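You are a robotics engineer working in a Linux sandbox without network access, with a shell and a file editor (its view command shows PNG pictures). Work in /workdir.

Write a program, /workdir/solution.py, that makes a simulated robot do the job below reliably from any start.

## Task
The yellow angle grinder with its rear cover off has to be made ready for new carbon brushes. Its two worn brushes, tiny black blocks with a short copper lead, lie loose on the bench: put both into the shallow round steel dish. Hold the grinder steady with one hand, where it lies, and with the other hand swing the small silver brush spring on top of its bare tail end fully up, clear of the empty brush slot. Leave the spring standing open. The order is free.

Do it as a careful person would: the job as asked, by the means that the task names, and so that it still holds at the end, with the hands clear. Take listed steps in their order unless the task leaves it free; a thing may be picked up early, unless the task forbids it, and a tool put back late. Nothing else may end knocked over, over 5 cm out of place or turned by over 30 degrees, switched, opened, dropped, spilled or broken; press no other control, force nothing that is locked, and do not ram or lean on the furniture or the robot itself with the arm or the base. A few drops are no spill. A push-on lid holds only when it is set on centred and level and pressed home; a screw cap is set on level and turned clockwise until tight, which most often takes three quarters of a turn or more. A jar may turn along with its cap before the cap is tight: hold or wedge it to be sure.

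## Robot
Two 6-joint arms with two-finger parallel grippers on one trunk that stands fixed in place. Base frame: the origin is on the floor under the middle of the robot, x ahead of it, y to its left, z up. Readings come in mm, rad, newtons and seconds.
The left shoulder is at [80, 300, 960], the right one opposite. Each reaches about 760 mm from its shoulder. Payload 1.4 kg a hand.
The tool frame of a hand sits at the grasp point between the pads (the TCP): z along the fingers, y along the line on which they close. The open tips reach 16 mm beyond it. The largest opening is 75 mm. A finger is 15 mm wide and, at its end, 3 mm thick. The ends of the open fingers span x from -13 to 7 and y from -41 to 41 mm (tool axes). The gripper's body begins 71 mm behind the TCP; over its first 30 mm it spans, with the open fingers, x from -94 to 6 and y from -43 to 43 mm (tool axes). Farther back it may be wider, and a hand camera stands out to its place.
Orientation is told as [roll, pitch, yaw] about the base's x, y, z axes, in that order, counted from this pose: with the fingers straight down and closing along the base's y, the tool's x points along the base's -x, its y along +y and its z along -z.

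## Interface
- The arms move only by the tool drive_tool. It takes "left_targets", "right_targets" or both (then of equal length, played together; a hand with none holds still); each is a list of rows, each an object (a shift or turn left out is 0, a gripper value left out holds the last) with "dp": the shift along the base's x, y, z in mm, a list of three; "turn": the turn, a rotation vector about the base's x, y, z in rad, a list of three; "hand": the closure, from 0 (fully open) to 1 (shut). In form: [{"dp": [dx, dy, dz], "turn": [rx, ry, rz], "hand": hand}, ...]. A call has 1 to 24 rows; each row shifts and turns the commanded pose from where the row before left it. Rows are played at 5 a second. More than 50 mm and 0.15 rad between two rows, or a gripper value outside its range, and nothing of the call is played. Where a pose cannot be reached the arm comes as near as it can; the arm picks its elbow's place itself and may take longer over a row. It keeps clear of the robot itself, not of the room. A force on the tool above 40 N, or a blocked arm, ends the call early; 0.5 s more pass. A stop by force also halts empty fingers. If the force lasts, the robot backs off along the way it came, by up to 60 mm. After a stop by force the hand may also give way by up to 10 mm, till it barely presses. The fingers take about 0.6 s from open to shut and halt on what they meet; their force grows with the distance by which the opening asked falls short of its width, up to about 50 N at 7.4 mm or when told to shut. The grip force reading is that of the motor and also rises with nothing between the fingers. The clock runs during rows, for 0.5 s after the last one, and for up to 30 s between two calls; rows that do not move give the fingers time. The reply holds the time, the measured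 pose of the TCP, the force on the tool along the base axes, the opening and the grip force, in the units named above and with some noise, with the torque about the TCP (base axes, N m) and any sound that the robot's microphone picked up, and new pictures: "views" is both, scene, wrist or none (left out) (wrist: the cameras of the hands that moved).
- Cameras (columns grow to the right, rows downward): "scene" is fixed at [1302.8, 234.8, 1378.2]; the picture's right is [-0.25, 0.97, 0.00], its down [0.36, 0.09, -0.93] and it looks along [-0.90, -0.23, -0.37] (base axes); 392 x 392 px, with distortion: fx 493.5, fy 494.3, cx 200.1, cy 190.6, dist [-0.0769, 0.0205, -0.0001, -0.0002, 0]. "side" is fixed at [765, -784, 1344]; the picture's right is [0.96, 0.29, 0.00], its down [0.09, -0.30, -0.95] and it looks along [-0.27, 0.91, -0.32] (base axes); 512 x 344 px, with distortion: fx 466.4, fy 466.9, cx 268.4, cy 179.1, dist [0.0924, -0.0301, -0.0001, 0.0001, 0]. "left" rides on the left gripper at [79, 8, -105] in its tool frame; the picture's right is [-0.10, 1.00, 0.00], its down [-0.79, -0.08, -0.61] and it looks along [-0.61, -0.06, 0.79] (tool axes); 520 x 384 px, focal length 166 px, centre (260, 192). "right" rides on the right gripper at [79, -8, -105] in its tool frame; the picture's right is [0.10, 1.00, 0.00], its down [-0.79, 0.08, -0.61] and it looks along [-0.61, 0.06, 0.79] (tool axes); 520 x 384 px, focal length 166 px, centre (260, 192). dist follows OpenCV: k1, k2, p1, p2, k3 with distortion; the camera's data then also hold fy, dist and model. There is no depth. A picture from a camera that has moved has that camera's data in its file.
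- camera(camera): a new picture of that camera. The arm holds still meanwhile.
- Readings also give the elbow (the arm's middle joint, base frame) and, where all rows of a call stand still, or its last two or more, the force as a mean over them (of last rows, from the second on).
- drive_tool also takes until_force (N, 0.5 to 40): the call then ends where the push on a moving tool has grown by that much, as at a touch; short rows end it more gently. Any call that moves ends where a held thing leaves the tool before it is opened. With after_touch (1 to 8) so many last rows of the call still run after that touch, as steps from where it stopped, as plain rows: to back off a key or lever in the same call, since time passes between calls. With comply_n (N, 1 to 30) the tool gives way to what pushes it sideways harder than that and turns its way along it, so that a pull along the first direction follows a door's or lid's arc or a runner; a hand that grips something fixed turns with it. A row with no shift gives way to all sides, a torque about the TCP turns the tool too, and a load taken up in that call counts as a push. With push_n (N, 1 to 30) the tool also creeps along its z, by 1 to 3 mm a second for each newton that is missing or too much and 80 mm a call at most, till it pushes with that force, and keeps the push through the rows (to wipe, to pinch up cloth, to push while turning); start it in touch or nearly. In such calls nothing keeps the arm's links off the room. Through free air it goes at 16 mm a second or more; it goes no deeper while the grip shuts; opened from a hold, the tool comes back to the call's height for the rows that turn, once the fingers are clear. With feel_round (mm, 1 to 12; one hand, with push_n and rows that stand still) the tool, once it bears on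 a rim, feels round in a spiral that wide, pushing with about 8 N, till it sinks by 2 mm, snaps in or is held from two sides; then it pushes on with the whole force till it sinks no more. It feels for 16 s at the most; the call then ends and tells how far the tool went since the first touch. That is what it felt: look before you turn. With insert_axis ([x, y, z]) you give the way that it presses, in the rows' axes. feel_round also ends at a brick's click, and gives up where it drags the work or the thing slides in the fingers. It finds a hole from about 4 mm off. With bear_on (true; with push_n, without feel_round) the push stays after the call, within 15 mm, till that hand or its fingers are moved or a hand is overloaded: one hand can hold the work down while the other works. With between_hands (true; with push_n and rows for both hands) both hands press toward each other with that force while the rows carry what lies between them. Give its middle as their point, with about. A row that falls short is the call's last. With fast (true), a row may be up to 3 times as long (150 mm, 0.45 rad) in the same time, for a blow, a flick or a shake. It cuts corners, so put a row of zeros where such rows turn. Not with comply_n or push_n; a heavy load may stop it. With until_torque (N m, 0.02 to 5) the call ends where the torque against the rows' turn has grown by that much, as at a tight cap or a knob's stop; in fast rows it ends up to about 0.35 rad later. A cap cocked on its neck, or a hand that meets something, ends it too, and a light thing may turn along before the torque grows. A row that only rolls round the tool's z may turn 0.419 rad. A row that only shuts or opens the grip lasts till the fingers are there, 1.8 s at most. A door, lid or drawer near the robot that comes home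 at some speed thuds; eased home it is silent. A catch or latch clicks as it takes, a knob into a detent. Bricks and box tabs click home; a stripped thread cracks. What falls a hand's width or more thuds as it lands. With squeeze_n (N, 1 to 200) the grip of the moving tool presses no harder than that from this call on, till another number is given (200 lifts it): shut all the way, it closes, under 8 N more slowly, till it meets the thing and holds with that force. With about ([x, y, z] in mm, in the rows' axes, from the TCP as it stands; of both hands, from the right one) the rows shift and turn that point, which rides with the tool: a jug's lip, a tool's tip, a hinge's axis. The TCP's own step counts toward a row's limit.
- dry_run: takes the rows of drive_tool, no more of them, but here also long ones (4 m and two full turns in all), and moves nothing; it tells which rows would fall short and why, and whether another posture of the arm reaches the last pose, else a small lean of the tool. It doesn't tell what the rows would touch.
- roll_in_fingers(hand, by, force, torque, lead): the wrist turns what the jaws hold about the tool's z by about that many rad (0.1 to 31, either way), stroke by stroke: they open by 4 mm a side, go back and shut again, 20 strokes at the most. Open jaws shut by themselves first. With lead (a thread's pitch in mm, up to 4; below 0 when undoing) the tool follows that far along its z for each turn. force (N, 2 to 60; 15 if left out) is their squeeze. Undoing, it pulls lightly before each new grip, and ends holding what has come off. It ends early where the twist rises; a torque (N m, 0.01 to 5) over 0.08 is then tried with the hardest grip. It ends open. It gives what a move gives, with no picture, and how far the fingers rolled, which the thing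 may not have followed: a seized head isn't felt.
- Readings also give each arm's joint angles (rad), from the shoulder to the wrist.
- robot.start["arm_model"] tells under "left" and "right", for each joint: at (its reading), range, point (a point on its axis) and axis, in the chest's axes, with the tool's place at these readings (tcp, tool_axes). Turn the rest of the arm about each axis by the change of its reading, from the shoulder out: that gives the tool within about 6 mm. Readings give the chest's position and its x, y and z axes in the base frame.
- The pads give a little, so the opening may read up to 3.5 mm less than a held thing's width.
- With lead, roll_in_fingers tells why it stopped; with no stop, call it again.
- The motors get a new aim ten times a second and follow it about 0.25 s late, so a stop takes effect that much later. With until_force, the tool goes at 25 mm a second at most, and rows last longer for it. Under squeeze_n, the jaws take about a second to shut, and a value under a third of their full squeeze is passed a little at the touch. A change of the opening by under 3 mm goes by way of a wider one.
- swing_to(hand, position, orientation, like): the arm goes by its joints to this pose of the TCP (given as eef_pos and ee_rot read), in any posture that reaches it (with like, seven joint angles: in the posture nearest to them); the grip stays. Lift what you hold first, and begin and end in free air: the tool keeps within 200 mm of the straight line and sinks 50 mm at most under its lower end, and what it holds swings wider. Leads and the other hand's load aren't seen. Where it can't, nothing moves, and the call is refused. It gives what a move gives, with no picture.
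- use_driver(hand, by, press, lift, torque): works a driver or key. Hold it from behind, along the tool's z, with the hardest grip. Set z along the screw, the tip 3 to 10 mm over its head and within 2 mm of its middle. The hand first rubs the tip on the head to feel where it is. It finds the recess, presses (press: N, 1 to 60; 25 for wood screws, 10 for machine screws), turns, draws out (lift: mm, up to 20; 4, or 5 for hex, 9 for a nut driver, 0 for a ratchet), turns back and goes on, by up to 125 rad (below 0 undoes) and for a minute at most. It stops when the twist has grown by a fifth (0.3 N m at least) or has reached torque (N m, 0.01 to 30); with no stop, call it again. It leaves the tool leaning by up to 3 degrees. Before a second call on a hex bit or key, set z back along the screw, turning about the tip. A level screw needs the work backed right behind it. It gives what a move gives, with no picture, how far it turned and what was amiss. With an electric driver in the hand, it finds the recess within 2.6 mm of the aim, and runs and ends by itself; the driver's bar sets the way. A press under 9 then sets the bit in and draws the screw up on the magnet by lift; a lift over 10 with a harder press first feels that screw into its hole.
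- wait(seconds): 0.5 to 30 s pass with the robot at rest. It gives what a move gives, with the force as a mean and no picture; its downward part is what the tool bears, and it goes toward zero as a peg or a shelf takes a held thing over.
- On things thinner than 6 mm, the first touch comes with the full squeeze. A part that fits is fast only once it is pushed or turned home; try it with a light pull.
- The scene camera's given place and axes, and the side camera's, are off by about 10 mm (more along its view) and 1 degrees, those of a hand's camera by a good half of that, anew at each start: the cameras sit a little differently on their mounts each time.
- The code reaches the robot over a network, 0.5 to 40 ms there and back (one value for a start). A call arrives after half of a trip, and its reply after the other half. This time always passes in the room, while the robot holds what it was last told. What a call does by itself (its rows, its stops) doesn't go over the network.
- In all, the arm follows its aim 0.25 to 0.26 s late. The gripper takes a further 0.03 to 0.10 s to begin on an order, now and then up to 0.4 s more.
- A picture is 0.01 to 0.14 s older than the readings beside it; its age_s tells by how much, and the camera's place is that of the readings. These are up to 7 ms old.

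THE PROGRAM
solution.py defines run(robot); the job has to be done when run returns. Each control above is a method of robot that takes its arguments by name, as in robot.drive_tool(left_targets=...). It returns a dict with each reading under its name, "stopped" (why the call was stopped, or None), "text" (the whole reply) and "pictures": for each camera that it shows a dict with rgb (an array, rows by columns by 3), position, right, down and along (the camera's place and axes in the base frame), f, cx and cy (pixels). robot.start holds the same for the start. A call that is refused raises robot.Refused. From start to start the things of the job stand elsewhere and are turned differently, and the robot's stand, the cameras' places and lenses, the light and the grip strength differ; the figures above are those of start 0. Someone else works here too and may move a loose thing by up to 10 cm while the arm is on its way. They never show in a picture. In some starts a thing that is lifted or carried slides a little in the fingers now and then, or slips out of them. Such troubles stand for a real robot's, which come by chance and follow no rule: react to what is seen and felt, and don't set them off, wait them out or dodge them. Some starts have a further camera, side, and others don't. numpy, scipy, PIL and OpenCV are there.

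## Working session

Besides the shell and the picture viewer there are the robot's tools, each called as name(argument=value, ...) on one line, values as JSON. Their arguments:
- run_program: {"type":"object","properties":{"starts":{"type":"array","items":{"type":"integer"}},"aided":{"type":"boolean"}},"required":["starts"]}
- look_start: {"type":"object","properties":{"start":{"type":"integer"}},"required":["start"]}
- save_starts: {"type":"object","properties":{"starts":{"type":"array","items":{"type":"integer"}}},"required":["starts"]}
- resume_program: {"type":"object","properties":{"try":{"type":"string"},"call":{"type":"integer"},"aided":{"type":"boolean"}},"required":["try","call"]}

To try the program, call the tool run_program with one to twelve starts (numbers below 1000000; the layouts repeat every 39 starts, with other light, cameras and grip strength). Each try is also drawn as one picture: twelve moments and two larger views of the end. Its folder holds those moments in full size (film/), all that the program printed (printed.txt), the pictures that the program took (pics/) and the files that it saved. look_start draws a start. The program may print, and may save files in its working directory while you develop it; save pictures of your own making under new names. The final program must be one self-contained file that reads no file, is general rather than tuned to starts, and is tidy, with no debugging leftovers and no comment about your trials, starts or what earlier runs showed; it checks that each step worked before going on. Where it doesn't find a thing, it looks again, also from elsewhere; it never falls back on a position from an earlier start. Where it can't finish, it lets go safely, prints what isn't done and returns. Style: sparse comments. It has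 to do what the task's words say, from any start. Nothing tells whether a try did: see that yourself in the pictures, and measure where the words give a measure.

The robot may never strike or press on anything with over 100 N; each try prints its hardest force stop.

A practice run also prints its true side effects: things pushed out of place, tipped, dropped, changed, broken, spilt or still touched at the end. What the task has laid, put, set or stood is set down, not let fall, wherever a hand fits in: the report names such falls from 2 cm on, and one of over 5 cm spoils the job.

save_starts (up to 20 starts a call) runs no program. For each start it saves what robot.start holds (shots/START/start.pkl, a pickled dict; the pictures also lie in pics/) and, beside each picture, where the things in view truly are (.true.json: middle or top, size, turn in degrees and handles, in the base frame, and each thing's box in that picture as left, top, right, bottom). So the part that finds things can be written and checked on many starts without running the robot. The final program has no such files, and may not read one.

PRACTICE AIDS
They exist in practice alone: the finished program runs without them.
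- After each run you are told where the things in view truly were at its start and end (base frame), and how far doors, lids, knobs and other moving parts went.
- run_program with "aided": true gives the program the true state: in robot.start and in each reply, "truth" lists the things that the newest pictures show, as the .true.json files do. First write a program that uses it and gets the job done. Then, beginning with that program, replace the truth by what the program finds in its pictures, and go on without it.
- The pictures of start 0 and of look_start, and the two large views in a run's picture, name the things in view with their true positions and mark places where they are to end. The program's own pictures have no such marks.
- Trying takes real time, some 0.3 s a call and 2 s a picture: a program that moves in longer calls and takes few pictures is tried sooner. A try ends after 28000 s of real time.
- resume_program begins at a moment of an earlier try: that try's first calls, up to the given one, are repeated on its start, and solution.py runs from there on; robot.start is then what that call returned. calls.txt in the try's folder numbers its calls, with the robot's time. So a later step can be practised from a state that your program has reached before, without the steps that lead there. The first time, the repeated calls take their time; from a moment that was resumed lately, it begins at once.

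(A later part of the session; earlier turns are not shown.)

```bash
cd /workdir; sed -n 1,75p src/b_room.py; cat src/d_rig.py src/e_map.py
```

```text
# ---------------------------------------------------------------- the bench

def sweep_planes(views, area, heights):
    """For each cell the height at which the pictures agree best, and how well they agree there."""
    scores = []
    for height in heights:
        total, squares, count, count_squares = np.zeros((4,) + area.shape, np.float32)
        for view in views:
            image, seen = view.on_plane(view.light, area, height)
            steepness = np.clip(1.5 - area.distance(view.position) / max(view.position[2] - height, 1) / 2, 0, 1)
            weight = cv2.erode(seen.astype(np.uint8), np.ones((7, 7))) * steepness.astype(np.float32)
            detail = area.blur(image, 1.6) - area.blur(image, 6)
            detail *= weight / np.sqrt(area.blur(detail ** 2, 6) + 1e-5)
            total += detail
            squares += detail ** 2
            count += weight
            count_squares += weight ** 2
        scores.append(area.blur(total ** 2 - squares, 5) / (area.blur(count ** 2 - count_squares, 5) + 1.5))
    scores = np.array(scores)
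    best = scores.argmax(0).clip(1, len(heights) - 2)
    below, peak, above = (np.take_along_axis(scores, best[None] + k, 0)[0] for k in (-1, 0, 1))
    between = (above - below) / np.maximum(4 * peak - 2 * above - 2 * below, 1e-6)
    agreement = np.where(scores.max(0) > peak, 0, peak - scores.min(0).clip(0))
    return heights[best] + between.clip(-1, 1) * (heights[1] - heights[0]), agreement


def fit_bench(views, area, heights):
    """The height of the bench in the middle of the area, and its slope."""
    relief, score = sweep_planes(views, area, heights)
    sure = score > 0.25
    if sure.mean() < 0.03:
        raise Failure("the bench is not to be seen")
    relief, design = relief[sure], np.c_[np.ones(sure.sum()), area.xy[sure] - area.xy.mean((0, 1))]
    votes = [(np.abs(relief - height) < 5).sum() for height in heights]
    plane = np.array([heights[np.argmax(votes)], 0, 0])
    for scale in (6, 5, 4, 3, 2, 2, 1.5, 1.5, 1, 1, 1):
        weight = 1 / (1 + ((design @ plane - relief) / scale) ** 2)
        plane = np.linalg.lstsq(design * weight[:, None], relief * weight, rcond=None)[0]
    return plane[0], plane[1:]


def hand_spheres(arm, opening):
    """Spheres that cover the hand (tool frame: x, y, z, radius), those of the fingers first."""
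    finger = np.array([[x, radius, z, radius] for z, radius, edge in FINGER_SECTIONS
                       for x in np.linspace(edge + radius, 7 - radius, 2 + (z < -10))])
    fingers = ((finger + [0, opening / 2, 0, 0])[:, None] * [[1, 1, 1, 1], [1, -1, 1, 1]]).reshape(-1, 4)
    camera = arm.lens()[0]
    rest = [[-44, 0, -125, 40], [*arm.wrist_in_tool, 42], [*(camera + [3, 0, -4]), 17],
            [*(camera - [25, 0, 10]), 11], [*(camera - [50, 0, 15]), 11]]
    return np.vstack([fingers, grid([-74, -44, -14], [-24, 0, 24], [-90], [22]), rest])


class Room:
    """What stands on the bench, and how far the hands are from it."""

    STEP, LEVELS = 4.0, 44

    def __init__(self, views, bench, dish, grinder):
        self.bench, self.dish, self.grinder = bench, dish, grinder
        self.area = Area(*WORKSPACE, self.STEP)
        fine = Area(*WORKSPACE, self.STEP / 2)
        relief, score = sweep_planes(views, fine, bench + np.arange(-8, 104, 4.0))
        self.bare = fine.blur((score > 0.25) & (np.abs(relief - bench) < 5), 20)[::2, ::2]
        relief = np.where(score > 0.25, relief - bench, 0)
        patches = ndimage.label((relief > 5) & (ndimage.morphological_gradient(relief, 3) < 5))[0]
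        solid = ndimage.binary_dilation((patches > 0) & (np.bincount(patches.ravel())[patches] > 35))
        relief = ndimage.maximum_filter(np.where(solid, relief, 0), 2)[::2, ::2][:self.area.shape[0], :self.area.shape[1]]
        yellow = blend(views, lambda v: v.yellow, self.area, bench + 45) > 0.65
        relief = np.maximum(relief, 70 * ndimage.binary_opening(yellow, iterations=3))
        tops = np.dstack([self.area.xy, bench + relief])
        modelled = (self.area.distance(dish) < DISH_RADIUS + 14) | (self.from_grinder(tops) < 22)
        self.relief = np.where(modelled, 0, relief)
        free = self.relief[..., None] < 4 + self.STEP * np.arange(self.LEVELS)
        self.distance = ndimage.distance_transform_edt(free, self.STEP).astype(np.float32)

# ------------------------------------------------------------ moving the arms

class Rig:
    """Moves the arms in the calibrated frame and takes their pictures."""

    EASE = np.array([1, 0.2, 1, 1.5, 1, 0]) ** 2
    TRAIL = np.radians([[-0.2, -0.65, -0.45, -0.15, -0.4, -0.3], [0.15, 0.7, 0, 0.45, 0.25, 0.3]])
    SLACK = np.radians([0.15, 0, 0.05, 0.15, 0.15, 0])

    def __init__(self, robot):
        self.robot = robot
        self.arms = self.right, self.left = Arm(robot.start, "right"), Arm(robot.start, "left")
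        self.survey = Survey(self.arms)
        self.reply, self.room = robot.start, None
        self.rng = np.random.default_rng(0)

    def other(self, arm):
        return self.left if arm is self.right else self.right

    def take_arm(self, cost):
        """The arm with the least cost, once the other one is out of its way."""
        arm = min(self.arms, key=cost)
        self.park(self.other(arm))
        return arm

    def park(self, arm):
        for _ in range(3):
            if np.array_equal(arm.aim, arm.home) or self.travel(arm, arm.home):
                return
        raise Failure("the %s arm is blocked" % arm.name)

    def drive(self, arm, aims, opening=None, rest=1, **options):
        """Play a path of motor angles; return whether it ran to its end."""
        poses = [arm.forward(q)[:2] for q in [arm.aim, *aims]]
        rows = [{"dp": (b[0] - a[0]).tolist(), "turn": turn_vector(b[1] @ a[1].T).tolist()}
                for a, b in zip(poses, poses[1:])]
        rows += [{"dp": [0, 0, 0]} for _ in range(rest)]
        if opening is not None:
            rows[0]["hand"] = float(np.clip(1 - opening / MAX_OPENING, 0, 1))
            arm.gripping = opening == 0
        for k in range(0, len(rows), 24):
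            self.reply = self.robot.drive_tool(**{arm.name + "_targets": rows[k:k + 24]}, **options)
            self.right.read(self.reply)
            self.left.read(self.reply)
            if self.reply["stopped"] or "out of reach" in self.reply["text"]:
                arm.aim = arm.q.copy()
                return False
        if len(aims):
            arm.aim = np.array(aims[-1])
        return True

    def sweep(self, arm, *stations, step=35.0, **options):
        """Go through these motor angles along straight lines in joint space, in rows of at most that step."""
        aims = [arm.aim]
        for q in stations:
            for n in range(1, 400):
                leg = np.linspace(aims[-1], q, n + 1)
                poses = [arm.forward(a)[:2] for a in leg]
                if all(np.linalg.norm(b[0] - a[0]) < step and np.linalg.norm(turn_vector(b[1] @ a[1].T)) < 0.13
                       for a, b in zip(poses, poses[1:])):
                    break
            aims.extend(leg[1:])
        return self.drive(arm, aims[1:], **options)

    def clearances(self, arm, position, rotation, opening, allowance=0):
        """For each tool pose and each sphere of the hand and forearm, its gap to the things and to the bench.

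        The fingers may come closer by the allowance to what the relief shows, which may be their own target.
        """
        def spheres(of, at, axes, width):
            hand = hand_spheres(of, width)
            wrist = at + axes @ of.wrist_in_tool
            forearm = wrist[..., None, :] + np.c_[[50, 110]] * unit(of.points[1] + 60 * UP - wrist)[..., None, :]
            centres = at[..., None, :] + hand[:, :3] @ np.swapaxes(axes, -1, -2)
            return np.concatenate([centres, forearm], -2), np.r_[hand[:, 3], 36, 36]

        centres, radii = spheres(arm, position, rotation, opening)
        partner = self.other(arm)
        gaps = self.room.gaps(centres, allowance * np.interp(np.arange(len(radii)), [20, FINGER_SPHERES], [1, 0]))
        for centre, radius in zip(*spheres(partner, *partner.pose(), partner.opening)):
            if radius > 8:
                gaps = np.minimum(gaps, np.linalg.norm(centres - centre, axis=-1) - radius - 5)
        return gaps - radii, centres[..., 2] - self.room.bench - radii

    def clearance(self, arm, position, rotation, opening=MAX_OPENING):
        return np.minimum(*self.clearances(arm, position, rotation, opening)).min(-1)

    def travel(self, arm, q, opening=None):
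        """Go to these motor angles, up and over whatever is in the way."""
        def gap(a, b):
            poses = [arm.pose(x) for x in np.linspace(a, b, 2 + int(np.abs(a - b).max() / 0.04))]
            return self.clearance(arm, *map(np.array, zip(*poses)), max(arm.opening, opening or 0)).min()

        def lowest(a, b):
            for angle in np.arange(0, 0.6, 0.02):
                if gap(arm.raised(a, angle), arm.raised(b, angle)) > TRAVEL_GAP:
                    return arm.raised(a, angle), arm.raised(b, angle)
            raise Failure("there is no free way for the %s arm" % arm.name)

        start, end = lowest(lowest(arm.aim, arm.aim)[0], lowest(q, q)[0])
        return ((np.array_equal(start, arm.aim) or self.sweep(arm, start, step=16, rest=0))
                and self.sweep(arm, end, opening=opening, rest=2 * np.array_equal(end, q))
                and (np.array_equal(end, q) or self.sweep(arm, q, step=12, rest=2)))

    def glide(self, arm, position, rotation, step=8.0, onward=False, **options):
        """Go to a nearby pose along a straight line, leading each joint by what its friction takes.

        Onward from another glide, the joints that keep their direction keep the lead that they have shown to need.
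        """
        start, axes = arm.pose()
        shares = np.linspace(0, 1, 2 + int(np.linalg.norm(position - start) / step))[1:]
        swing = turn_vector(rotation @ axes.T)
        aims, margins = zip(*(arm.inverse(start + s * (position - start), turn(s * swing) @ axes) for s in shares))
        change = aims[-1] - arm.q
        way = np.sign(change) * (np.abs(change) > np.radians(0.2))
        keep = (way == 0) | onward & (way == arm.way)
        lead = np.where(keep, arm.aim - arm.q, np.where(way > 0, self.TRAIL[1], self.TRAIL[0]))
        arm.way = np.where(way == 0, arm.way, way)
        return min(margins) > -0.03 and self.sweep(arm, *(aims + lead), **{"rest": 2, **options})

    def nudge(self, arm, shift, point, **options):
        """Shift a point of the tool a little, sparing the joints that stick most."""
        position, rotation, points, axes = arm.forward(arm.true_angles(arm.q))
        jacobian = np.cross(axes, position + rotation @ point - points).T
        change = 0.7 * self.EASE * (jacobian.T @ np.linalg.solve(jacobian * self.EASE @ jacobian.T + 300 * np.eye(3), shift))
        way = np.sign(change) * (np.abs(change) > np.radians(0.08))
        slack = np.clip(self.SLACK - way * (arm.aim - arm.q), 0, np.radians(0.3))
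        return self.sweep(arm, arm.aim + change + way * slack, step=6, **options)

    def settle(self, arm, target, point, tolerance=1.0):
        """Bring a point of the tool onto a nearby target; return how far off it stays."""
        sizes = [np.inf] * 4
        for _ in range(20):
            error = target - arm.locate(point)
            sizes.append(np.linalg.norm(error))
            stuck = min(sizes[-4:]) > max(4, sizes[-5] - 1)
            if sizes[-1] < tolerance * max(1, len(sizes) / 12) or stuck or not self.nudge(arm, error * min(1, 8 / sizes[-1]), point):
                break
        return np.linalg.norm(target - arm.locate(point))

    def look(self, arm):
        view = View(arm, self.robot.camera(camera=arm.name)["pictures"][arm.name])
        self.survey.add(view)
        return view

    def angles(self, arm, point, count):
        """A wide choice of the tool's azimuth, lean and roll for work at this point."""
        return self.rng.uniform([-1.1, 0, -2.2], [1.1, 1.5, 2.2], (count, 3)) + [arm.azimuth(point), 0, 0]

    def strain(self, arm, position, rotation, opening, allowance, comfort):
        """A cost that grows near the arm's limits and near obstacles."""
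        q, margin = arm.inverse(position, rotation)
        cost, k = BARRED * (2 - 10 * margin), margin > -0.05
        things, bench = self.clearances(arm, position[k], rotation[k], opening, allowance)
        gap = np.minimum(things.min(1), bench[:, FINGER_SPHERES:].min(1))
        beyond = np.maximum(-10 * margin[k], -gap / 20)
        cost[k] = (1.5 * (0.9 - q[k, 2]).clip(0) ** 2 + 0.3 * (1 - margin[k] / 0.1).clip(0)
                   + 2 * (1 - gap / comfort).clip(0) ** 2 + BARRED * (beyond > 0) * (1 + beyond))
        return cost

    def vantage(self, arm, target, directions, distances, extent, steepness, bias):
        """Motor angles for a close, open view of the target from a direction unlike the given ones."""
        n, rng = 12000, self.rng
        elevation = np.arcsin(rng.uniform(np.sin(steepness), 1, n))[:, None]
        direction = heading(rng.uniform(-np.pi, np.pi, n)) * np.cos(elevation) + UP * np.sin(elevation)
        distance = rng.uniform(*distances, n)
        rotation = attitude(*self.angles(arm, target, n).T)
        place, lens = arm.lens()
        position = target + direction * distance[:, None] - rotation @ place
        q, margin = arm.inverse(position, rotation)
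        local = -np.einsum("ni,nij->nj", direction, rotation @ lens)
        depth = np.maximum(local[:, 2], 0.01)
        pixels = local[:, :2] / depth[:, None] * arm.focal + arm.centre
        room_in_picture = ndimage.distance_transform_edt(np.pad(arm.free_mask(arm.opening), 1))
        room_in_picture = ndimage.map_coordinates(room_in_picture, pixels.T[::-1] + 1, order=0)
        good = np.nonzero((margin > 0.04) & (room_in_picture > extent * arm.focal / distance / depth ** 1.5))[0]
        good = good[self.clearance(arm, position[good], rotation[good], arm.opening) > 24]
        good = good[self.room.in_sight(target, target + direction[good])]
        if not len(good):
            return None, None
        novelty = np.min([np.linalg.norm(direction - d, axis=1) for d in directions] + [np.full(n, 0.65)], 0)
        cost = np.log(distance * depth ** 0.5) - 2.5 * novelty + 0.08 * np.abs(q - arm.q).max(1) - direction @ bias
        best = good[cost[good].argmin()]
        return arm.inverse(position[best], rotation[best])[0], direction[best]

    def inspect(self, arm, target, count, distances, extent, steepness=0.6, bias=(0, 0, 0)):
        """Take pictures of the target from several sides."""
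        views, directions = [], []
        for _ in range(count):
            q, direction = self.vantage(arm, target, directions, distances, extent, steepness, bias)
            if q is not None and self.travel(arm, q):
                views.append(self.look(arm))
                directions.append(direction)
        self.survey.solve()
        return views
# ----------------------------------------------------------- mapping the room

def raise_hands(rig):
    """Bring both hands up from in front of the bench."""
    for arm in rig.arms:
        x, y, z = arm.position
        for place, lean in (([x, y, 980], 0.1), ([x, y, 1030], 0.3), ([x + 30, y, 1120], 0.8)):
            if place[2] > z and not rig.sweep(arm, arm.inverse(np.array(place), attitude(0, lean))[0], rest=0):
                raise Failure("the %s arm is blocked" % arm.name)


def look_round(rig, further):
    for arm, side in ((rig.left, -1), (rig.right, 1)):
        for bearing, reach, height, swing, lean, roll in LOOKS:
            place = np.r_[arm.points[0][:2], height] + reach * heading(side * (bearing + further))
            q, margin = arm.inverse(place, attitude(side * (bearing + further + swing), lean, side * roll))
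            if margin > 0 and rig.sweep(arm, q, rest=2):
                rig.look(arm)
                arm.home = q


def measure_bench(survey):
    """Calibrate the arms and return the height of the bench."""
    corners = (350, -450), (850, 450)
    survey.solve(12, 10)
    for arm in survey.arms:
        survey.sight_fingers(arm)
    survey.solve(2)
    height = fit_bench(survey.views, Area(*corners, 3), np.arange(840.0, 1000, 4))[0]
    height, slope = fit_bench(survey.views, Area(*corners, 2), height + np.arange(-14, 15, 2))
    survey.level(slope)
    survey.solve()
    return fit_bench(survey.views, Area(*corners, 2), height + np.arange(-14, 15, 2))[0]


def map_room(rig):
    raise_hands(rig)
    views = rig.survey.views
    for further in (0, -0.25, 0.15):
        look_round(rig, further)
        try:
            bench = measure_bench(rig.survey)
        except Failure:
            continue
        dish, dish_fit = find_dish(views, Area(*WORKSPACE, 2), bench)
        grinder, grinder_fit = find_grinder(views, Area(*WORKSPACE, 5), bench)
        print("map", bench, dish, dish_fit, grinder, grinder_fit)  #dbg
        if dish_fit > 0.35 and grinder_fit > 0.3:
            rig.room = Room(views, bench, dish, grinder)
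            return
    raise Failure("the dish and the grinder are not both to be seen")
```

```bash
cd /workdir; cat src/f_brush.py
```

```text
# --------------------------------------------------------------- the brushes

def evolve(rng, cost, plans, steps):
    """The cheapest plan that is bred from these over some generations, and its cost."""
    for k in range(9):
        costs = cost(plans)
        best = plans[np.argsort(costs)[:max(80 - 10 * k, 10)]]
        children = best[np.arange(1200) % len(best)] + rng.normal(size=(1200, len(steps))) * steps * 0.75 ** k
        plans = np.vstack([best, children])
    return best[:1], costs.min()


def hover_point(target, rotation):
    return target - 45 * rotation[..., 2] + 4 * UP


def pinch_risk(brush, position, rotation, opening):
    """Roughly the chance that a pinch fails, for many tool poses and openings."""
    def in_tool(points):
        x, y, z = np.moveaxis((points - position[:, None]) @ rotation, -1, 0)
        slanted = np.interp(z, [-20, 0, 13, TIP_END], [33, 13, 7, TIP_HALF_WIDTH])
        return np.min([TIP_END - z, 6.7 - x, 0.9 * (x + slanted)], 0), np.abs(y), z

    half, tilt = opening[:, None] / 2, np.abs(rotation[:, 2, 1:2])
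    # The terminal or the block has to lie well between the pads; a tilted hand gets at nothing that is low.
    depth, aside, _ = in_tool(brush.grips)
    low = np.interp(brush.grips[:, 2] - brush.floor, [2.5, 9], [1.6, 0.05])
    risk = (0.11 * np.logaddexp(0, 2 - depth) + 0.003 * aside ** 2 + low * tilt ** 2).min(1)

    depth, aside, z = in_tool(brush.points)
    struck = (np.min([aside - half, half + 4 - aside, depth], 0) / 4 + 0.75).clip(0, 1)
    risk += 0.035 * (struck ** 2 * (TIP_END + 1 - z).clip(0, 6)).max(1)
    # A finger that closes onto a far end of the brush first tips it over.
    risk += 0.001 * ((depth / 5 + 1).clip(0, 1) * (aside - 5).clip(0) ** 2).max(1)

    depth, aside, _ = in_tool(brush.others[::2])
    risk += 0.25 * np.log1p(((np.minimum(depth, half + 4 - aside) / 2 + 0.75).clip(0, 1).sum(1) / 15) ** 2)

    corners = np.abs(rotation[:, 2, 0]) * TIP_HALF_WIDTH + tilt[:, 0] * (opening / 2 + FINGERTIP_THICKNESS)
    lowest = position[:, 2] + rotation[:, 2, 2] * (TIP_END - 0.5) - corners - brush.floor
    return risk + 0.02 * np.logaddexp(0, -lowest) ** 3


def plan_pinch(rig, arm, brush):
    """The cost of the best pinch; where its pinch point goes, the tool's axes, and the opening to approach with."""
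    def unpack(plans):
        return plans[:, :3], attitude(*plans[:, 3:6].T), plans[:, 6].clip(*PINCH_OPENINGS)

    def cost(plans):
        target, rotation, opening = unpack(plans)
        position = target - rotation @ PINCH_POINT
        hover = hover_point(position, rotation)
        strain = np.maximum(*(rig.strain(arm, p, rotation, PINCH_OPENINGS[1], 18, 16) for p in (position, hover)))
        hidden = ~rig.room.in_sight(brush.terminal, hover + rotation @ arm.lens()[0])
        return pinch_risk(brush, position, rotation, opening) + 0.1 * strain + 0.3 * hidden

    count, rng = 100000, rig.rng
    plans = np.c_[brush.grips[rng.integers(0, 2, count)] + rng.normal(0, 2, (count, 3)),
                  rig.angles(arm, brush.terminal, count), rng.uniform(*PINCH_OPENINGS, count)]
    target, rotation, _ = unpack(plans)
    position = target - rotation @ PINCH_POINT
    spheres = hand_spheres(arm, 0)[FINGER_SPHERES:]
    gap = (position[:, 2:] + rotation[:, 2] @ spheres[:, :3].T - spheres[:, 3]).min(1) - brush.floor
    leeway = np.minimum(arm.inverse(position, rotation)[1], gap / 200).clip(max=0.05)
    best, least = evolve(rng, cost, plans[np.argsort(-leeway, kind="stable")[:6000]], [1.5, 1.5, 1.5, 0.12, 0.08, 0.15, 2.5])
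    target, rotation, opening = (part[0] for part in unpack(best))
    position = target - rotation @ PINCH_POINT  #dbg
    print("pinch cost %.2f lean %.2f tilt %.2f open %.0f bend %.2f" % (least, best[0, 4], rotation[2, 1], opening, arm.inverse(position, rotation)[0][2]),  #dbg
          "gap %.1f" % np.minimum(*rig.clearances(arm, position, rotation, 15))[FINGER_SPHERES:].min(), (brush.terminal - target) @ rotation, "others", len(brush.others))  #dbg
    return least, (target, rotation, opening)


def plan_drag(rig, arm, brush):
    """The cost of the best drag; the tool's pose over the brush, the lower fingertip in the tool, and the stroke."""
    middle = np.r_[(brush.grips[1] + brush.points.mean(0))[:2] / 2, brush.floor]
    height = brush.points[:, 2].max() - brush.floor + 3
    corners = grid([-94, 6], [-43, 43], [-68])

    def unpack(plans):
        rotation, beyond = attitude(*plans[:, :3].T), plans[:, 3:]
        outward = unit(rotation[:, :, 2] * [1, 1, 0])
        tip = np.sign(rotation[:, 2, 1:2]) * [0, -DRAG_OPENING / 2 - FINGERTIP_THICKNESS, 0] + TIP_END * UP
        position = middle + beyond * outward + height * UP - np.einsum("nij,nj->ni", rotation, tip)
        return position, rotation, tip, -DRAG_STROKE * outward

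    def cost(plans):
        position, rotation, _, stroke = unpack(plans)
        strain = np.maximum(*(rig.strain(arm, p, rotation, DRAG_OPENING, 18, 16) for p in (position, position + stroke)))
        way = middle + 8 * UP + stroke[:, None] * np.c_[[0.4, 0.6, 0.8, 1]]
        crowded = (1 - rig.room.gaps(way).min(1) / 25).clip(0)
        grounded = (1 - (position[:, 2] + (rotation[:, 2] @ corners.T).min(1) - brush.floor) / 14).clip(0)
        return (strain + 1.5 * crowded ** 2 + 4 * grounded ** 2 + (plans[:, 3] / 17 - 1) ** 2
                + rotation[:, 2, 0] ** 2 + 2 * (plans[:, 1] - 0.75) ** 2)

    plans = np.c_[rig.angles(arm, middle, 8000), rig.rng.uniform(3, 17, 8000)]
    best, least = evolve(rig.rng, cost, plans, [0.12, 0.08, 0.15, 2])
    position, rotation, tip, stroke = (part[0] for part in unpack(best))  #dbg
    print("drag cost %.2f reach %.0f" % (least, arm.reach(middle)), (best[0] - [arm.azimuth(middle), 0, 0, 0]).round(2).tolist(), "bend %.2f" % arm.inverse(position, rotation)[0][2],  #dbg
          "gap %.1f" % np.minimum(*rig.clearances(arm, position, rotation, DRAG_OPENING))[FINGER_SPHERES:].min())  #dbg
    return least, [part[0] for part in unpack(best)]


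def drag_brush(rig, arm, position, rotation, tip, stroke):
    """Lay a finger over the far side of a brush and draw it nearer."""
    if rig.travel(arm, arm.raised(arm.inverse(position, rotation)[0], 0.04), opening=DRAG_OPENING):
        rig.glide(arm, position + 5 * UP, rotation, step=3)
        rig.settle(arm, position + rotation @ tip + 3 * UP, tip, 2.5)
        print("over", arm.pose()[0] - position, end=" ")  #dbg
        # Pressed on by the wrist alone, the fingertip does not slide outward.
        bow = DRAG_BOW * arm.signs[3] * np.eye(6)[3]
        rig.sweep(arm, *(arm.inverse(position + k * stroke, rotation)[0] + bow for k in np.linspace(0, 1, 7)), step=4)
        print("dragged", arm.locate(tip) - position - rotation @ tip, arm.force, np.degrees(arm.aim - arm.q))  #dbg
        rig.sweep(arm, arm.raised(arm.q, 0.06), step=10)


def pick_brush(rig, arm, brush, planned, rotation, opening):
    """Pinch the brush and lift it; return the pose of the pinch, or None if nothing is held."""
    back, offset = -rotation[:, 2], rotation @ PINCH_POINT
    hover = hover_point(planned, rotation)
    # A stretched arm jitters when it is corrected, so it advances in strokes that never turn back.
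    stretched = back[2] < 0.54

    def advance(point, tolerance, onward=stretched):
        if not rig.glide(arm, point - offset, rotation, step=3, onward=onward):
            return np.inf
        return rig.settle(arm, point, PINCH_POINT, tolerance)

    if not rig.travel(arm, arm.inverse(hover - offset, rotation)[0], opening=opening):
        return None
    shift, clarity = brush.sight(rig.look(arm))
    print("sight", shift, "%.2f" % clarity, end=" ")  #dbg
    target, held = planned + shift * (clarity > 0.7), False
    if advance(target + 28 * back, 5, False) < 8:
        if clarity < 0.7:
            shift, clarity = brush.sight(rig.look(arm))
            print(shift, "%.2f" % clarity, end=" ")  #dbg
            target = planned + shift
        if clarity > 0.7 and advance(target + 12 * back, 4 if stretched else 1.5) < 5:
            shift, clarity = brush.sight(rig.look(arm))
            print(shift, "%.2f" % clarity, (arm.locate(PINCH_POINT) - target - 12 * back) @ rotation, end=" ")  #dbg
            if clarity > 0.7:
                target += 0.7 * (planned + shift - target)
            if advance(target, 2 if stretched else 1.2) < 2.7:
                print((arm.locate(PINCH_POINT) - target) @ rotation, end=" ")  #dbg
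                for squeeze in (5, 15):
                    rig.drive(arm, [], opening=0, rest=6, squeeze_n=squeeze)
                print("shut", arm.opening, end=" ")  #dbg
                held = holds_brush(arm)
                if not held:
                    rig.drive(arm, [], opening=opening, rest=4)
    rig.glide(arm, target + 20 * back + 22 * UP - offset, rotation, step=5)
    print("lifted", arm.opening)  #dbg
    return (target, rotation) if held and holds_brush(arm) else None


def holds_brush(arm):
    return arm.gripping and 1.2 < arm.opening < RELEASE_OPENING + 3


def plan_release(rig, arm, taken):
    """A place just over the dish's floor, apart from the taken ones, and tool axes that reach it."""
    room, count = rig.room, 60000
    radius, bearing, extra = rig.rng.uniform([0, 0, -25], [40, 2 * np.pi, 25], (count, 3)).T
    target = np.r_[room.dish[:2], room.bench] + radius[:, None] * heading(bearing) + np.outer(RELEASE_HEIGHT + extra.clip(0), UP)
    rotation = attitude(*rig.angles(arm, room.dish, count).T)
    cost = rig.strain(arm, target - rotation @ PINCH_POINT, rotation, RELEASE_OPENING, 0, 10)
    cost += 0.2 * (radius / 36) ** 2 + (extra.clip(0) / 12) ** 2 + 0.03 * np.linalg.norm(rotation - arm.pose()[1], axis=(1, 2)) ** 2
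    for offset in taken:
        cost += (1 - np.linalg.norm((target - room.dish - offset)[:, :2], axis=1) / 35).clip(0) ** 2 * 3
    if cost.min() > BARRED:
        raise Failure("the dish is out of reach")
    k = cost.argmin()
    position = target - rotation @ PINCH_POINT  #dbg
    print("release cost %.2f lean %.2f tilt %.2f bend %.2f" % (cost[k], np.arccos(-rotation[k, 2, 2]), rotation[k, 2, 1], arm.inverse(position[k], rotation[k])[0][2]),  #dbg
          "gap %.1f" % rig.clearances(arm, position[k], rotation[k], RELEASE_OPENING)[0].min(), target[k] - room.dish+[0,0,room.dish[2]-room.bench])  #dbg
    return target[k], rotation[k]


def track_dish(room, views, doubt, reach=130):
    """Follow the dish if it shows farther from its place than these pictures can err; return whether it shows."""
    dish, fit = find_dish(views, Area(room.dish - reach, room.dish + reach, 2), room.bench)
    print("dish", dish - room.dish if fit > 0.3 else "", "%.2f" % fit, end=" ")  #dbg
    if fit > 0.3 and np.hypot(*(dish - room.dish)[:2]) > doubt:
        room.dish = dish
    return fit > 0.3


def inspect_dish(rig, arm):
    room = rig.room
    for distances, extent, reach in (((120, 300), 60, 130), ((200, 380), 120, 200), ((200, 380), 120, 400)):
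        views = rig.inspect(arm, np.r_[room.dish[:2], room.bench + DISH_FLOOR], 3, distances, extent, steepness=0.8)
        if len(views) > 1 and track_dish(room, views, 3, reach):
            return views
    raise Failure("the dish is not to be seen")


def set_down(rig, arm, target, rotation):
    """Lower the pinched brush from above onto the target and let go of it."""
    position = target - rotation @ PINCH_POINT
    above = arm.raised(arm.inverse(position, rotation)[0], 0.1)
    rig.glide(arm, position + 8 * UP, rotation)
    rig.glide(arm, position, rotation, step=4)
    rig.settle(arm, target, PINCH_POINT, 2.5)
    print("down", arm.locate(PINCH_POINT) - target, arm.opening)  #dbg
    rig.drive(arm, [], opening=max(RELEASE_OPENING, arm.opening + 5), rest=4)
    rig.glide(arm, position + 15 * UP, rotation, step=5, opening=RELEASE_OPENING + 9)
    rig.sweep(arm, above, step=10)


def carry_to_dish(rig, arm, taken):
    """Set the pinched brush down in the dish; return False if it is lost on the way."""
    room = rig.room
    for doubt in (8, 12, 16, 20):
        dish = room.dish
        target, rotation = plan_release(rig, arm, taken)
        arrived = rig.travel(arm, arm.raised(arm.inverse(target - rotation @ PINCH_POINT, rotation)[0], 0.1))
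        if not holds_brush(arm):
            return False
        if arrived and track_dish(room, [rig.look(arm)], doubt) and room.dish is dish:
            set_down(rig, arm, target, rotation)
            taken.append(target - dish)
            return True
        inspect_dish(rig, arm)
    raise Failure("the hand does not get over the dish")


class Search:
    """Leads to brushes on the bench: spots to look at closely, and regions to look over for such spots."""

    def __init__(self, rig):
        self.rig, self.leads, self.refuted, self.looks = rig, [], [], 0
        (x0, y0), (x1, y1) = WORKSPACE
        for arm, corners in ((rig.right, ((x0, y0), (x1, 100))), (rig.left, ((x0, -100), (x1, y1)))):
            self.add_spots([view for view in rig.survey.views if view.arm is arm], Area(*corners, 1.25))
        for place in grid(np.arange(x0 + 120, x1 - 100, 170), np.arange(y0 + 120, y1, 170), [rig.room.bench]):
            if rig.room.on_bench(place):
                self.leads.append((0.2 - np.linalg.norm(place - rig.room.dish) / 8000, place, True))

    def add_spots(self, views, area):
        room = self.rig.room
        for score, terminal in find_brushes(views, area, room.bench, 10):
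            score *= 1 if room.on_bench(terminal) else 0.4
            score *= 1 if room.gaps(np.r_[terminal[:2], room.bench + 12][None])[0] > 4 else 0.6
            score *= 0.5 ** sum(np.linalg.norm(terminal - places, axis=1).min() < 15 for places in self.refuted)
            known = [k for k, (_, place, wide) in enumerate(self.leads) if not wide and np.linalg.norm(terminal - place) < 15]
            if known:
                score = max(score, self.leads.pop(known[0])[0])
            if score > 0.15 and np.hypot(*(terminal - room.dish)[:2]) > DISH_RADIUS - 10:
                self.leads.append((score, terminal, False))

    def follow(self, place, wide):
        """Look here before anywhere else."""
        self.leads.append((1, np.r_[place[:2], self.rig.room.bench], wide))

    def next_brush(self):
        """The arm to use, and the brush."""
        rig, room = self.rig, self.rig.room
        while self.leads and self.looks < 40:
            self.looks += 1
            self.leads.sort(key=lambda lead: lead[0])
            promise, place, wide = self.leads.pop()
            arm = rig.take_arm(lambda a: max(a.reach(place), a.reach(room.dish) - 45))
            views = rig.inspect(arm, place, *((4, (150, 320), 100, 0.8) if wide else (3, (80, 260), 30)))
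            print("\nlead %.2f" % promise, place.round(), wide, arm.name, len(views), end=" ")  #dbg
            if len(views) < 2:
                continue
            track_dish(room, views, 18)
            if wide:
                self.add_spots(views, Area(place - 170, place + 170, 1))
                continue
            brush = Brush(views, place, room.bench)
            aside = np.hypot(*(brush.terminal - place)[:2]) > 18
            if brush.likeness > 0.08 and (aside or brush.brass > 0.16 and brush.likeness < 0.34):
                views += rig.inspect(arm, brush.terminal, 2, (80, 260), 30)
                brush = Brush(views, brush.terminal if aside else place, room.bench)
            print("close %.2f" % brush.likeness, brush.terminal - place, "wu"[brush.form[1][2] > 3], np.degrees(brush.pose[3:]).round())  #dbg
            KEEP(views, place, brush.likeness, brush.terminal)  #dbg
            if brush.likeness > 0.22:
                if np.hypot(*(brush.terminal - place)[:2]) > 12:
                    self.leads.append((promise / 2, place, False))
                return arm, brush
            self.refuted.append((place, brush.terminal))
            if promise == 1 or promise > 0.27 and brush.brass < 0.2:
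                self.leads.append((0.26, place, True))
        raise Failure("no further brush is to be seen")


def stow_brushes(rig):
    search, taken, carried, stowed, drags = Search(rig), [], 0, 0, 0
    for _ in range(18):
        arm, brush = search.next_brush()
        cost, plan = plan_pinch(rig, arm, brush)
        if cost > 0.25 + 0.05 * drags and drags < 6:
            drag_cost, drag = plan_drag(rig, arm, brush)
            if drag_cost < (0.85 if cost < 1 else 1.6):
                drag_brush(rig, arm, *drag)
                drags += 1
                search.follow(brush.terminal, False)
                search.follow(brush.terminal + 0.85 * drag[-1], False)
                continue
        if cost > 1:
            continue
        pinch = pick_brush(rig, arm, brush, *plan)
        if pinch is None:
            search.follow(brush.terminal, False)
            continue
        carried += 1
        try:
            carry_to_dish(rig, arm, taken)
        finally:
            if holds_brush(arm) and rig.travel(arm, arm.raised(arm.inverse(pinch[0] - pinch[1] @ PINCH_POINT, pinch[1])[0], 0.1)):
                set_down(rig, arm, *pinch)
        last = arm.locate(PINCH_POINT)
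        for _ in range(2):
            count = count_terminals(inspect_dish(rig, arm), rig.room.dish, rig.room.bench)
            if count > stowed:
                break
        else:
            search.follow(last, True)
        stowed = min(count, carried)
        if stowed >= 2:
            return
    raise Failure("a brush cannot be picked up")
```

```bash
cd /workdir; cat src/g_spring.py src/h_run.py dev/hooks.py
```

```text
# ---------------------------------------------------------------- the spring

def plan_hold(rig, arm, grinder):
    """A pose of the open hand astride the gear head, with its camera toward the tail."""
    along, about = grid(np.arange(0, 0.75, 0.05), np.arange(-0.6, 0.61, 0.03)).T
    tilt = Rotation.from_euler("YX", np.c_[about, -along]).as_matrix()
    rotation = grinder_axes(grinder[3]) @ tilt @ attitude(np.pi / 2, 0)
    position = np.broadcast_to(on_grinder(grinder, [HEAD_GRIP])[0], (len(along), 3))
    margin = np.minimum(arm.inverse(position, rotation)[1], arm.inverse(position - 45 * rotation[..., 2], rotation)[1])
    gaps = np.minimum(*rig.clearances(arm, position, rotation, MAX_OPENING))[:, FINGER_SPHERES:].min(1)
    cost = np.abs(about) + 0.3 * np.abs(along - 0.4) - 2 * np.minimum(margin, 0.1)
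    cost[(margin < 0.02) | (gaps < 8)] = np.inf
    if np.isinf(cost.min()):
        raise Failure("the gear head is out of reach")
    return position[0], rotation[cost.argmin()]


def sight_grinder(rig, arm):
    """The grinder's pose as this arm sees its body; it is sought anew if it is not where it was."""
    room = rig.room
    for distances, extent in (((110, 260), 55), ((200, 380), 120)):
        views = rig.inspect(arm, on_grinder(room.grinder, [[-5, 80, 0]])[0], 3, distances, extent, steepness=0.9)
        if len(views) < 2:
            continue
        pose, fit = climb(lambda poses: body_score(views, poses, 2.5), room.grinder, [4, 4, 1, 0.04])
        print("body", pose - room.grinder, "%.2f" % fit)  #dbg
        if fit > 0.35 and np.linalg.norm(pose - room.grinder) < 12:
            return pose
        pose, fit = find_grinder(views, Area(room.grinder - 280, room.grinder + 280, 5), room.bench)
        print("body anew", pose - room.grinder, "%.2f" % fit)  #dbg
        if fit > 0.35:
            room.grinder = pose
            return pose
    raise Failure("the grinder is not to be seen")


def hold_grinder(rig, arm):
    """Grip the gear head where it lies."""
    for attempt in range(4):
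        rig.drive(arm, [], opening=MAX_OPENING, rest=3)
        grinder = sight_grinder(rig, arm)
        position, rotation = plan_hold(rig, arm, grinder)
        above = position - 50 * rotation[:, 2]
        if not rig.travel(arm, arm.inverse(above, rotation)[0]):
            continue
        rig.settle(arm, above, np.zeros(3), 1.5)
        view = rig.look(arm)
        pose, fit = climb(lambda poses: body_score([view], poses, 4), grinder, [5, 5, 0, 0])
        print("above %.2f" % fit, pose - grinder, end=" ")  #dbg
        if fit < 0.15 - 0.04 * attempt or np.linalg.norm(pose - grinder) > 7 + attempt:
            continue
        if rig.glide(arm, position, rotation) and rig.settle(arm, position, np.zeros(3), 2) < 8:
            rig.drive(arm, [], opening=0, rest=7, squeeze_n=20)
            print("hold", arm.pose()[0] - position, arm.force, arm.opening, rig.reply[arm.name + "_finger_force"])  #dbg
            if holds_grinder(arm):
                return
        let_go(rig, arm)
    raise Failure("the gear head cannot be gripped")


def holds_grinder(arm):
    return 40 < arm.opening < MAX_OPENING - 4


def let_go(rig, arm):
    rig.drive(arm, [], opening=MAX_OPENING, rest=5)
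    position, rotation = arm.pose()
    rig.glide(arm, position - 50 * rotation[:, 2], rotation)


def plan_push(rig, arm, grinder):
    """Tool axes that lay one fingertip's edge flat across the spring's way, and the middle of that edge."""
    bearing, lean, side = grid(np.arange(0.2, 0.7, 0.05), np.arange(0.1, 1.2, 0.05), [-1, 1]).T
    rotation = grinder_axes(grinder[3]) @ attitude(bearing, lean, side * np.pi / 2) @ turn([0, 0.09, 0])
    edge = np.outer(side, [0, -PUSH_OPENING / 2, 0]) + [0, 0, 14.8]
    cost = lean + 1.5 * bearing
    for point in on_grinder(grinder, [[-12, -10, 15], [12, -9, 0]]):
        position = point - np.einsum("nij,nj->ni", rotation, edge)
        q, margin = arm.inverse(position, rotation)
        gaps = np.minimum(*rig.clearances(arm, position, rotation, PUSH_OPENING))[:, FINGER_SPHERES:].min(1)
        cost[(margin < 0.04) | (q[:, 2] < 0.7) | (gaps < 6)] = np.inf
    if np.isinf(cost.min()):
        raise Failure("the spring is out of reach")
    print("push %.2f %.2f" % (bearing[cost.argmin()], lean[cost.argmin()]), side[cost.argmin()], gaps[cost.argmin()].round(), end=" ")  #dbg
    return rotation[cost.argmin()], edge[cost.argmin()]


def push_spring(rig, arm, angle, height, beyond):
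    """Sweep a fingertip over the brush holder at this height, against the spring's tab."""
    room = rig.room
    rotation, edge = plan_push(rig, arm, room.grinder)

    def at(*point):
        return on_grinder(room.grinder, [point])[0]

    def approach(*point, **options):
        rig.glide(arm, at(*point) - rotation @ edge, rotation, **options)

    if not rig.travel(arm, arm.inverse(at(-10, -24, 22) - rotation @ edge, rotation)[0], opening=PUSH_OPENING):
        return False
    view = rig.look(arm)
    pose, fit = climb(lambda poses: tail_score([view], poses, TAIL_PATCHES), room.grinder, [2, 2, 0, 0], 7, 200)
    print("sight", pose - room.grinder, "%.2f" % fit, end=" ")  #dbg
    if fit < 0.55:
        return False
    room.grinder = pose

    level = height + FINGERTIP_THICKNESS * abs(rotation[2, 1])
    start, end = SPRING_LENGTH * np.cos(SPRING_SHUT + angle) - 4.5, PUSH_END + beyond
    approach(start, -10, 14)
    approach(start, -10, level + 1, step=4)
    rig.settle(arm, at(start, -10, level), edge)
    print("level %.1f" % level, end=" ")  #dbg
    farthest, stalled, riding = -np.inf, 0, 0
    for _ in range(60):
        x, y, z = (arm.locate(edge) - room.grinder[:3]) @ grinder_axes(room.grinder[3])
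        TRACE('%.1f,%.1f,%.1f' % (x, y, z))  #dbg
        riding = riding + 1 if z > level + 1.2 else 0
        if x > end or max(stalled, riding) > 6:
            break
        ahead = 0 if abs(z - level) > 1.2 else min(2, end + 1 - x)
        farthest, stalled = (x, 0) if x > farthest + 0.4 else (farthest, stalled + (ahead > 0))
        if not rig.nudge(arm, at(x + ahead, np.interp(x, [0, 6], [-9.7, -8.5]), level) - arm.locate(edge), edge):
            break
    print("end %.1f,%.1f,%.1f after" % (x, y, z), _)  #dbg
    approach(x - 1, y, 30)
    return True


def watch_spring(rig, arm):
    """Place the grinder by close looks at its tail; return the spring's angle, or 0 if that is unclear."""
    room = rig.room
    for doubt in (4, 6, 9):
        views = rig.inspect(arm, on_grinder(room.grinder, [[-4, -8, 0]])[0], 3, (60, 200), 25, bias=(0, -0.4, 0.3))
        if len(views) > 1:
            pose, fit = fit_tail(views, room.grinder, doubt)
            print("watch", pose - room.grinder, "%.2f" % fit, "%.0f %.2f" % tuple(np.array(spring_angle(views, pose)) * [57.3, 1]))  #dbg
            KEEP(views, pose, fit)  #dbg
            if fit > 0.7:
                room.grinder = pose
                angle, clarity = spring_angle(views, pose)
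                return angle if clarity > 0.2 else 0
        room.grinder = sight_grinder(rig, arm)
    raise Failure("the brush holder is not to be seen")


def swing_spring(rig, arm, holder):
    """Push from high up first, since a finger too low would catch on the holder."""
    angle, height, beyond = 0, 0.8, 0.0
    for _ in range(8):
        if not holds_grinder(holder):
            return
        pushed = push_spring(rig, arm, angle if angle > 0.3 else 0, height, beyond)
        before, angle = angle, watch_spring(rig, arm)
        if pushed and angle > SPRING_OPEN:
            return
        if pushed and angle - before < 0.3:
            height = max(height - 1.2, -3)
        elif pushed:
            height, beyond = height - 0.6, beyond + 1


def open_spring(rig):
    head = on_grinder(rig.room.grinder, [HEAD_GRIP])[0]
    arm = rig.take_arm(lambda a: a.reach(rig.room.grinder[:3]) - a.reach(head))
    holder = rig.other(arm)
    watch_spring(rig, arm)
    for _ in range(2):
        rig.park(arm)
        hold_grinder(rig, holder)
        MARK("held")  #dbg
        try:
            swing_spring(rig, arm, holder)
        finally:
            let_go(rig, holder)
        rig.park(holder)
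        if watch_spring(rig, arm) > SPRING_OPEN:
            return
    raise Failure("it does not follow the finger")
# ------------------------------------------------------------------- the job

def withdraw(rig):
    for arm in rig.arms:
        rig.park(arm)


def run(robot):
    rig = Rig(robot)
    MARK("start", rig)  #dbg
    for step, undone in ((map_room, "the brushes and the spring are untouched"),
                         (stow_brushes, "the brushes are not both in the dish"),
                         (open_spring, "the spring does not stand fully open"),
                         (withdraw, "the hands are not both back at rest")):
        try:
            step(rig)
        except (Failure, robot.Refused) as reason:
            print("Not done: %s (%s)." % (undone, reason))
            if rig.room is None:
                return
        MARK(step.__name__)  #dbg


# ---- development hooks
import pickle as _pk, copy as _copy
np.set_printoptions(precision=1, suppress=True, linewidth=200)
class _Rec:
    def __init__(s, robot):
        s.r = robot; s.start = robot.start; s.Refused = robot.Refused; s.log = [robot.start]; s.calls = [None]
    def __getattr__(s, n):
        f = getattr(s.r, n)
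        def g(**kw):
            r = f(**kw); s.log.append(r); s.calls.append((n, kw))
            if r["stopped"] or "out of reach" in r["text"]: print("[call %d: %s]" % (len(s.log) - 1, r["stopped"] or "reach"), end=" ")
            return r
        return g
_D = {"keep": [], "trace": []}
def _plain(o):
    if isinstance(o, (Arm, View, Area, Survey, Room, Rig)):
        if id(o) not in _D["memo"]:
            d = _D["memo"][id(o)] = {"__class__": type(o).__name__}
            d.update({k: _plain(v) for k, v in o.__dict__.items() if k not in ("robot", "sift", "yellow", "contrast", "foreign", "light", "reply")})
        return _D["memo"][id(o)]
    if type(o) in (list, tuple): return type(o)(_plain(x) for x in o)
    return o
def _dump(o, name):
    _D["memo"] = {}
    _pk.dump(_plain(o), open(name, "wb"))
def KEEP(*a): _D["keep"].append(a)
def SNAP(rig, arm):
    if "snaps" in _D: _D["snaps"].append(rig.look(arm))
def TRACE(t): _D["trace"].append("%d:%s" % (len(_D["rig"].robot.log) - 1, t))
def MARK(name, rig=None):
    if rig: _D["rig"] = rig; return
    print("<%s call %d>" % (name, len(_D["rig"].robot.log) - 1))
    if name != "withdraw" and name != "open_spring": _dump(_D["rig"], name + ".pkl")
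def _finish(rec):
    _dump([_D["rig"], _D["keep"], _D["trace"]], "end.pkl")
    _pk.dump(([{k: v for k, v in r.items() if k != "pictures"} for r in rec.log], rec.calls), open("log.pkl", "wb"))
_run = run
def run(robot):
    import contextlib, io, re
    rec = _Rec(robot); out = io.StringIO()
    try:
        with contextlib.redirect_stdout(out): _run(rec)
    finally:
        t = out.getvalue(); open("dbg.txt", "w").write(t)
        print("drags %d leads %d pinches %d shut %s releases %d hold %s pushes %s watch %s" % (t.count("dragged"), t.count("lead 0") + t.count("lead 1"), t.count("pinch cost"), " ".join(re.findall(r"shut (\S+)", t)), t.count("down ["),
              " ".join(re.findall(r"hold \[.*?\] \[.*?\] (\S+)", t)), " ".join(re.findall(r"after (\d+)", t)), " ".join(re.findall(r"watch \[.*?\] \S+ (\S+)", t))), *[m[:70] for m in re.findall(r"\[call.*|Not done.*|body anew.*", t)], sep="\n")
        _finish(rec)
def _load(name, robot=None):
    memo = {}
    def back(o):
        if isinstance(o, dict) and "__class__" in o:
            if id(o) not in memo:
                x = memo[id(o)] = object.__new__(globals()[o["__class__"]])
                x.__dict__.update({k: back(v) for k, v in o.items() if k != "__class__"})
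                if isinstance(x, Arm): x.way = np.zeros(6); x.gripping = getattr(x, "gripping", False)
                if isinstance(x, View): x.light = np.log(x.rgb.astype(np.float32).mean(2) + 10)
                if isinstance(x, Survey): x.sift = Survey(x.arms).sift
                if isinstance(x, Rig): x.robot = robot; _D["rig"] = x
            return memo[id(o)]
        if type(o) in (list, tuple): return type(o)(back(x) for x in o)
        return o
    return back(_pk.load(open(name, "rb")))
def _resume(run, call, robot, name="stow_brushes"):
    rig = _load("/workdir/runs/%s/%s.pkl" % (run, name), robot)
    log, calls = _pk.load(open("/workdir/runs/%s/log.pkl" % run, "rb"))
    for arm in rig.arms:
        arm.read(log[0]); P, R = arm.forward(arm.q)[:2]
        for r, (n, kw) in zip(log[1:call + 1], calls[1:]):
            if n != "drive_tool": continue
            arm.read(r)
            for row in kw.get(arm.name + "_targets", []): P, R = P + row["dp"], turn(row.get("turn", [0, 0, 0])) @ R
            if arm.name + "_targets" in kw and (r["stopped"] or "out of reach" in r["text"]): P, R = arm.forward(arm.q)[:2]
        aim = arm.q.copy()
        for _ in range(8):
            p, r, pts, ax = arm.forward(aim)
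            J = np.vstack([np.cross(ax, p - pts).T, ax.T * 300]); aim = aim + np.linalg.solve(J.T @ J + np.eye(6), J.T @ np.r_[P - p, 300 * turn_vector(R @ r.T)])
        arm.aim = arm.home if np.abs(aim - arm.home).max() < 1e-3 else aim
    return rig
```

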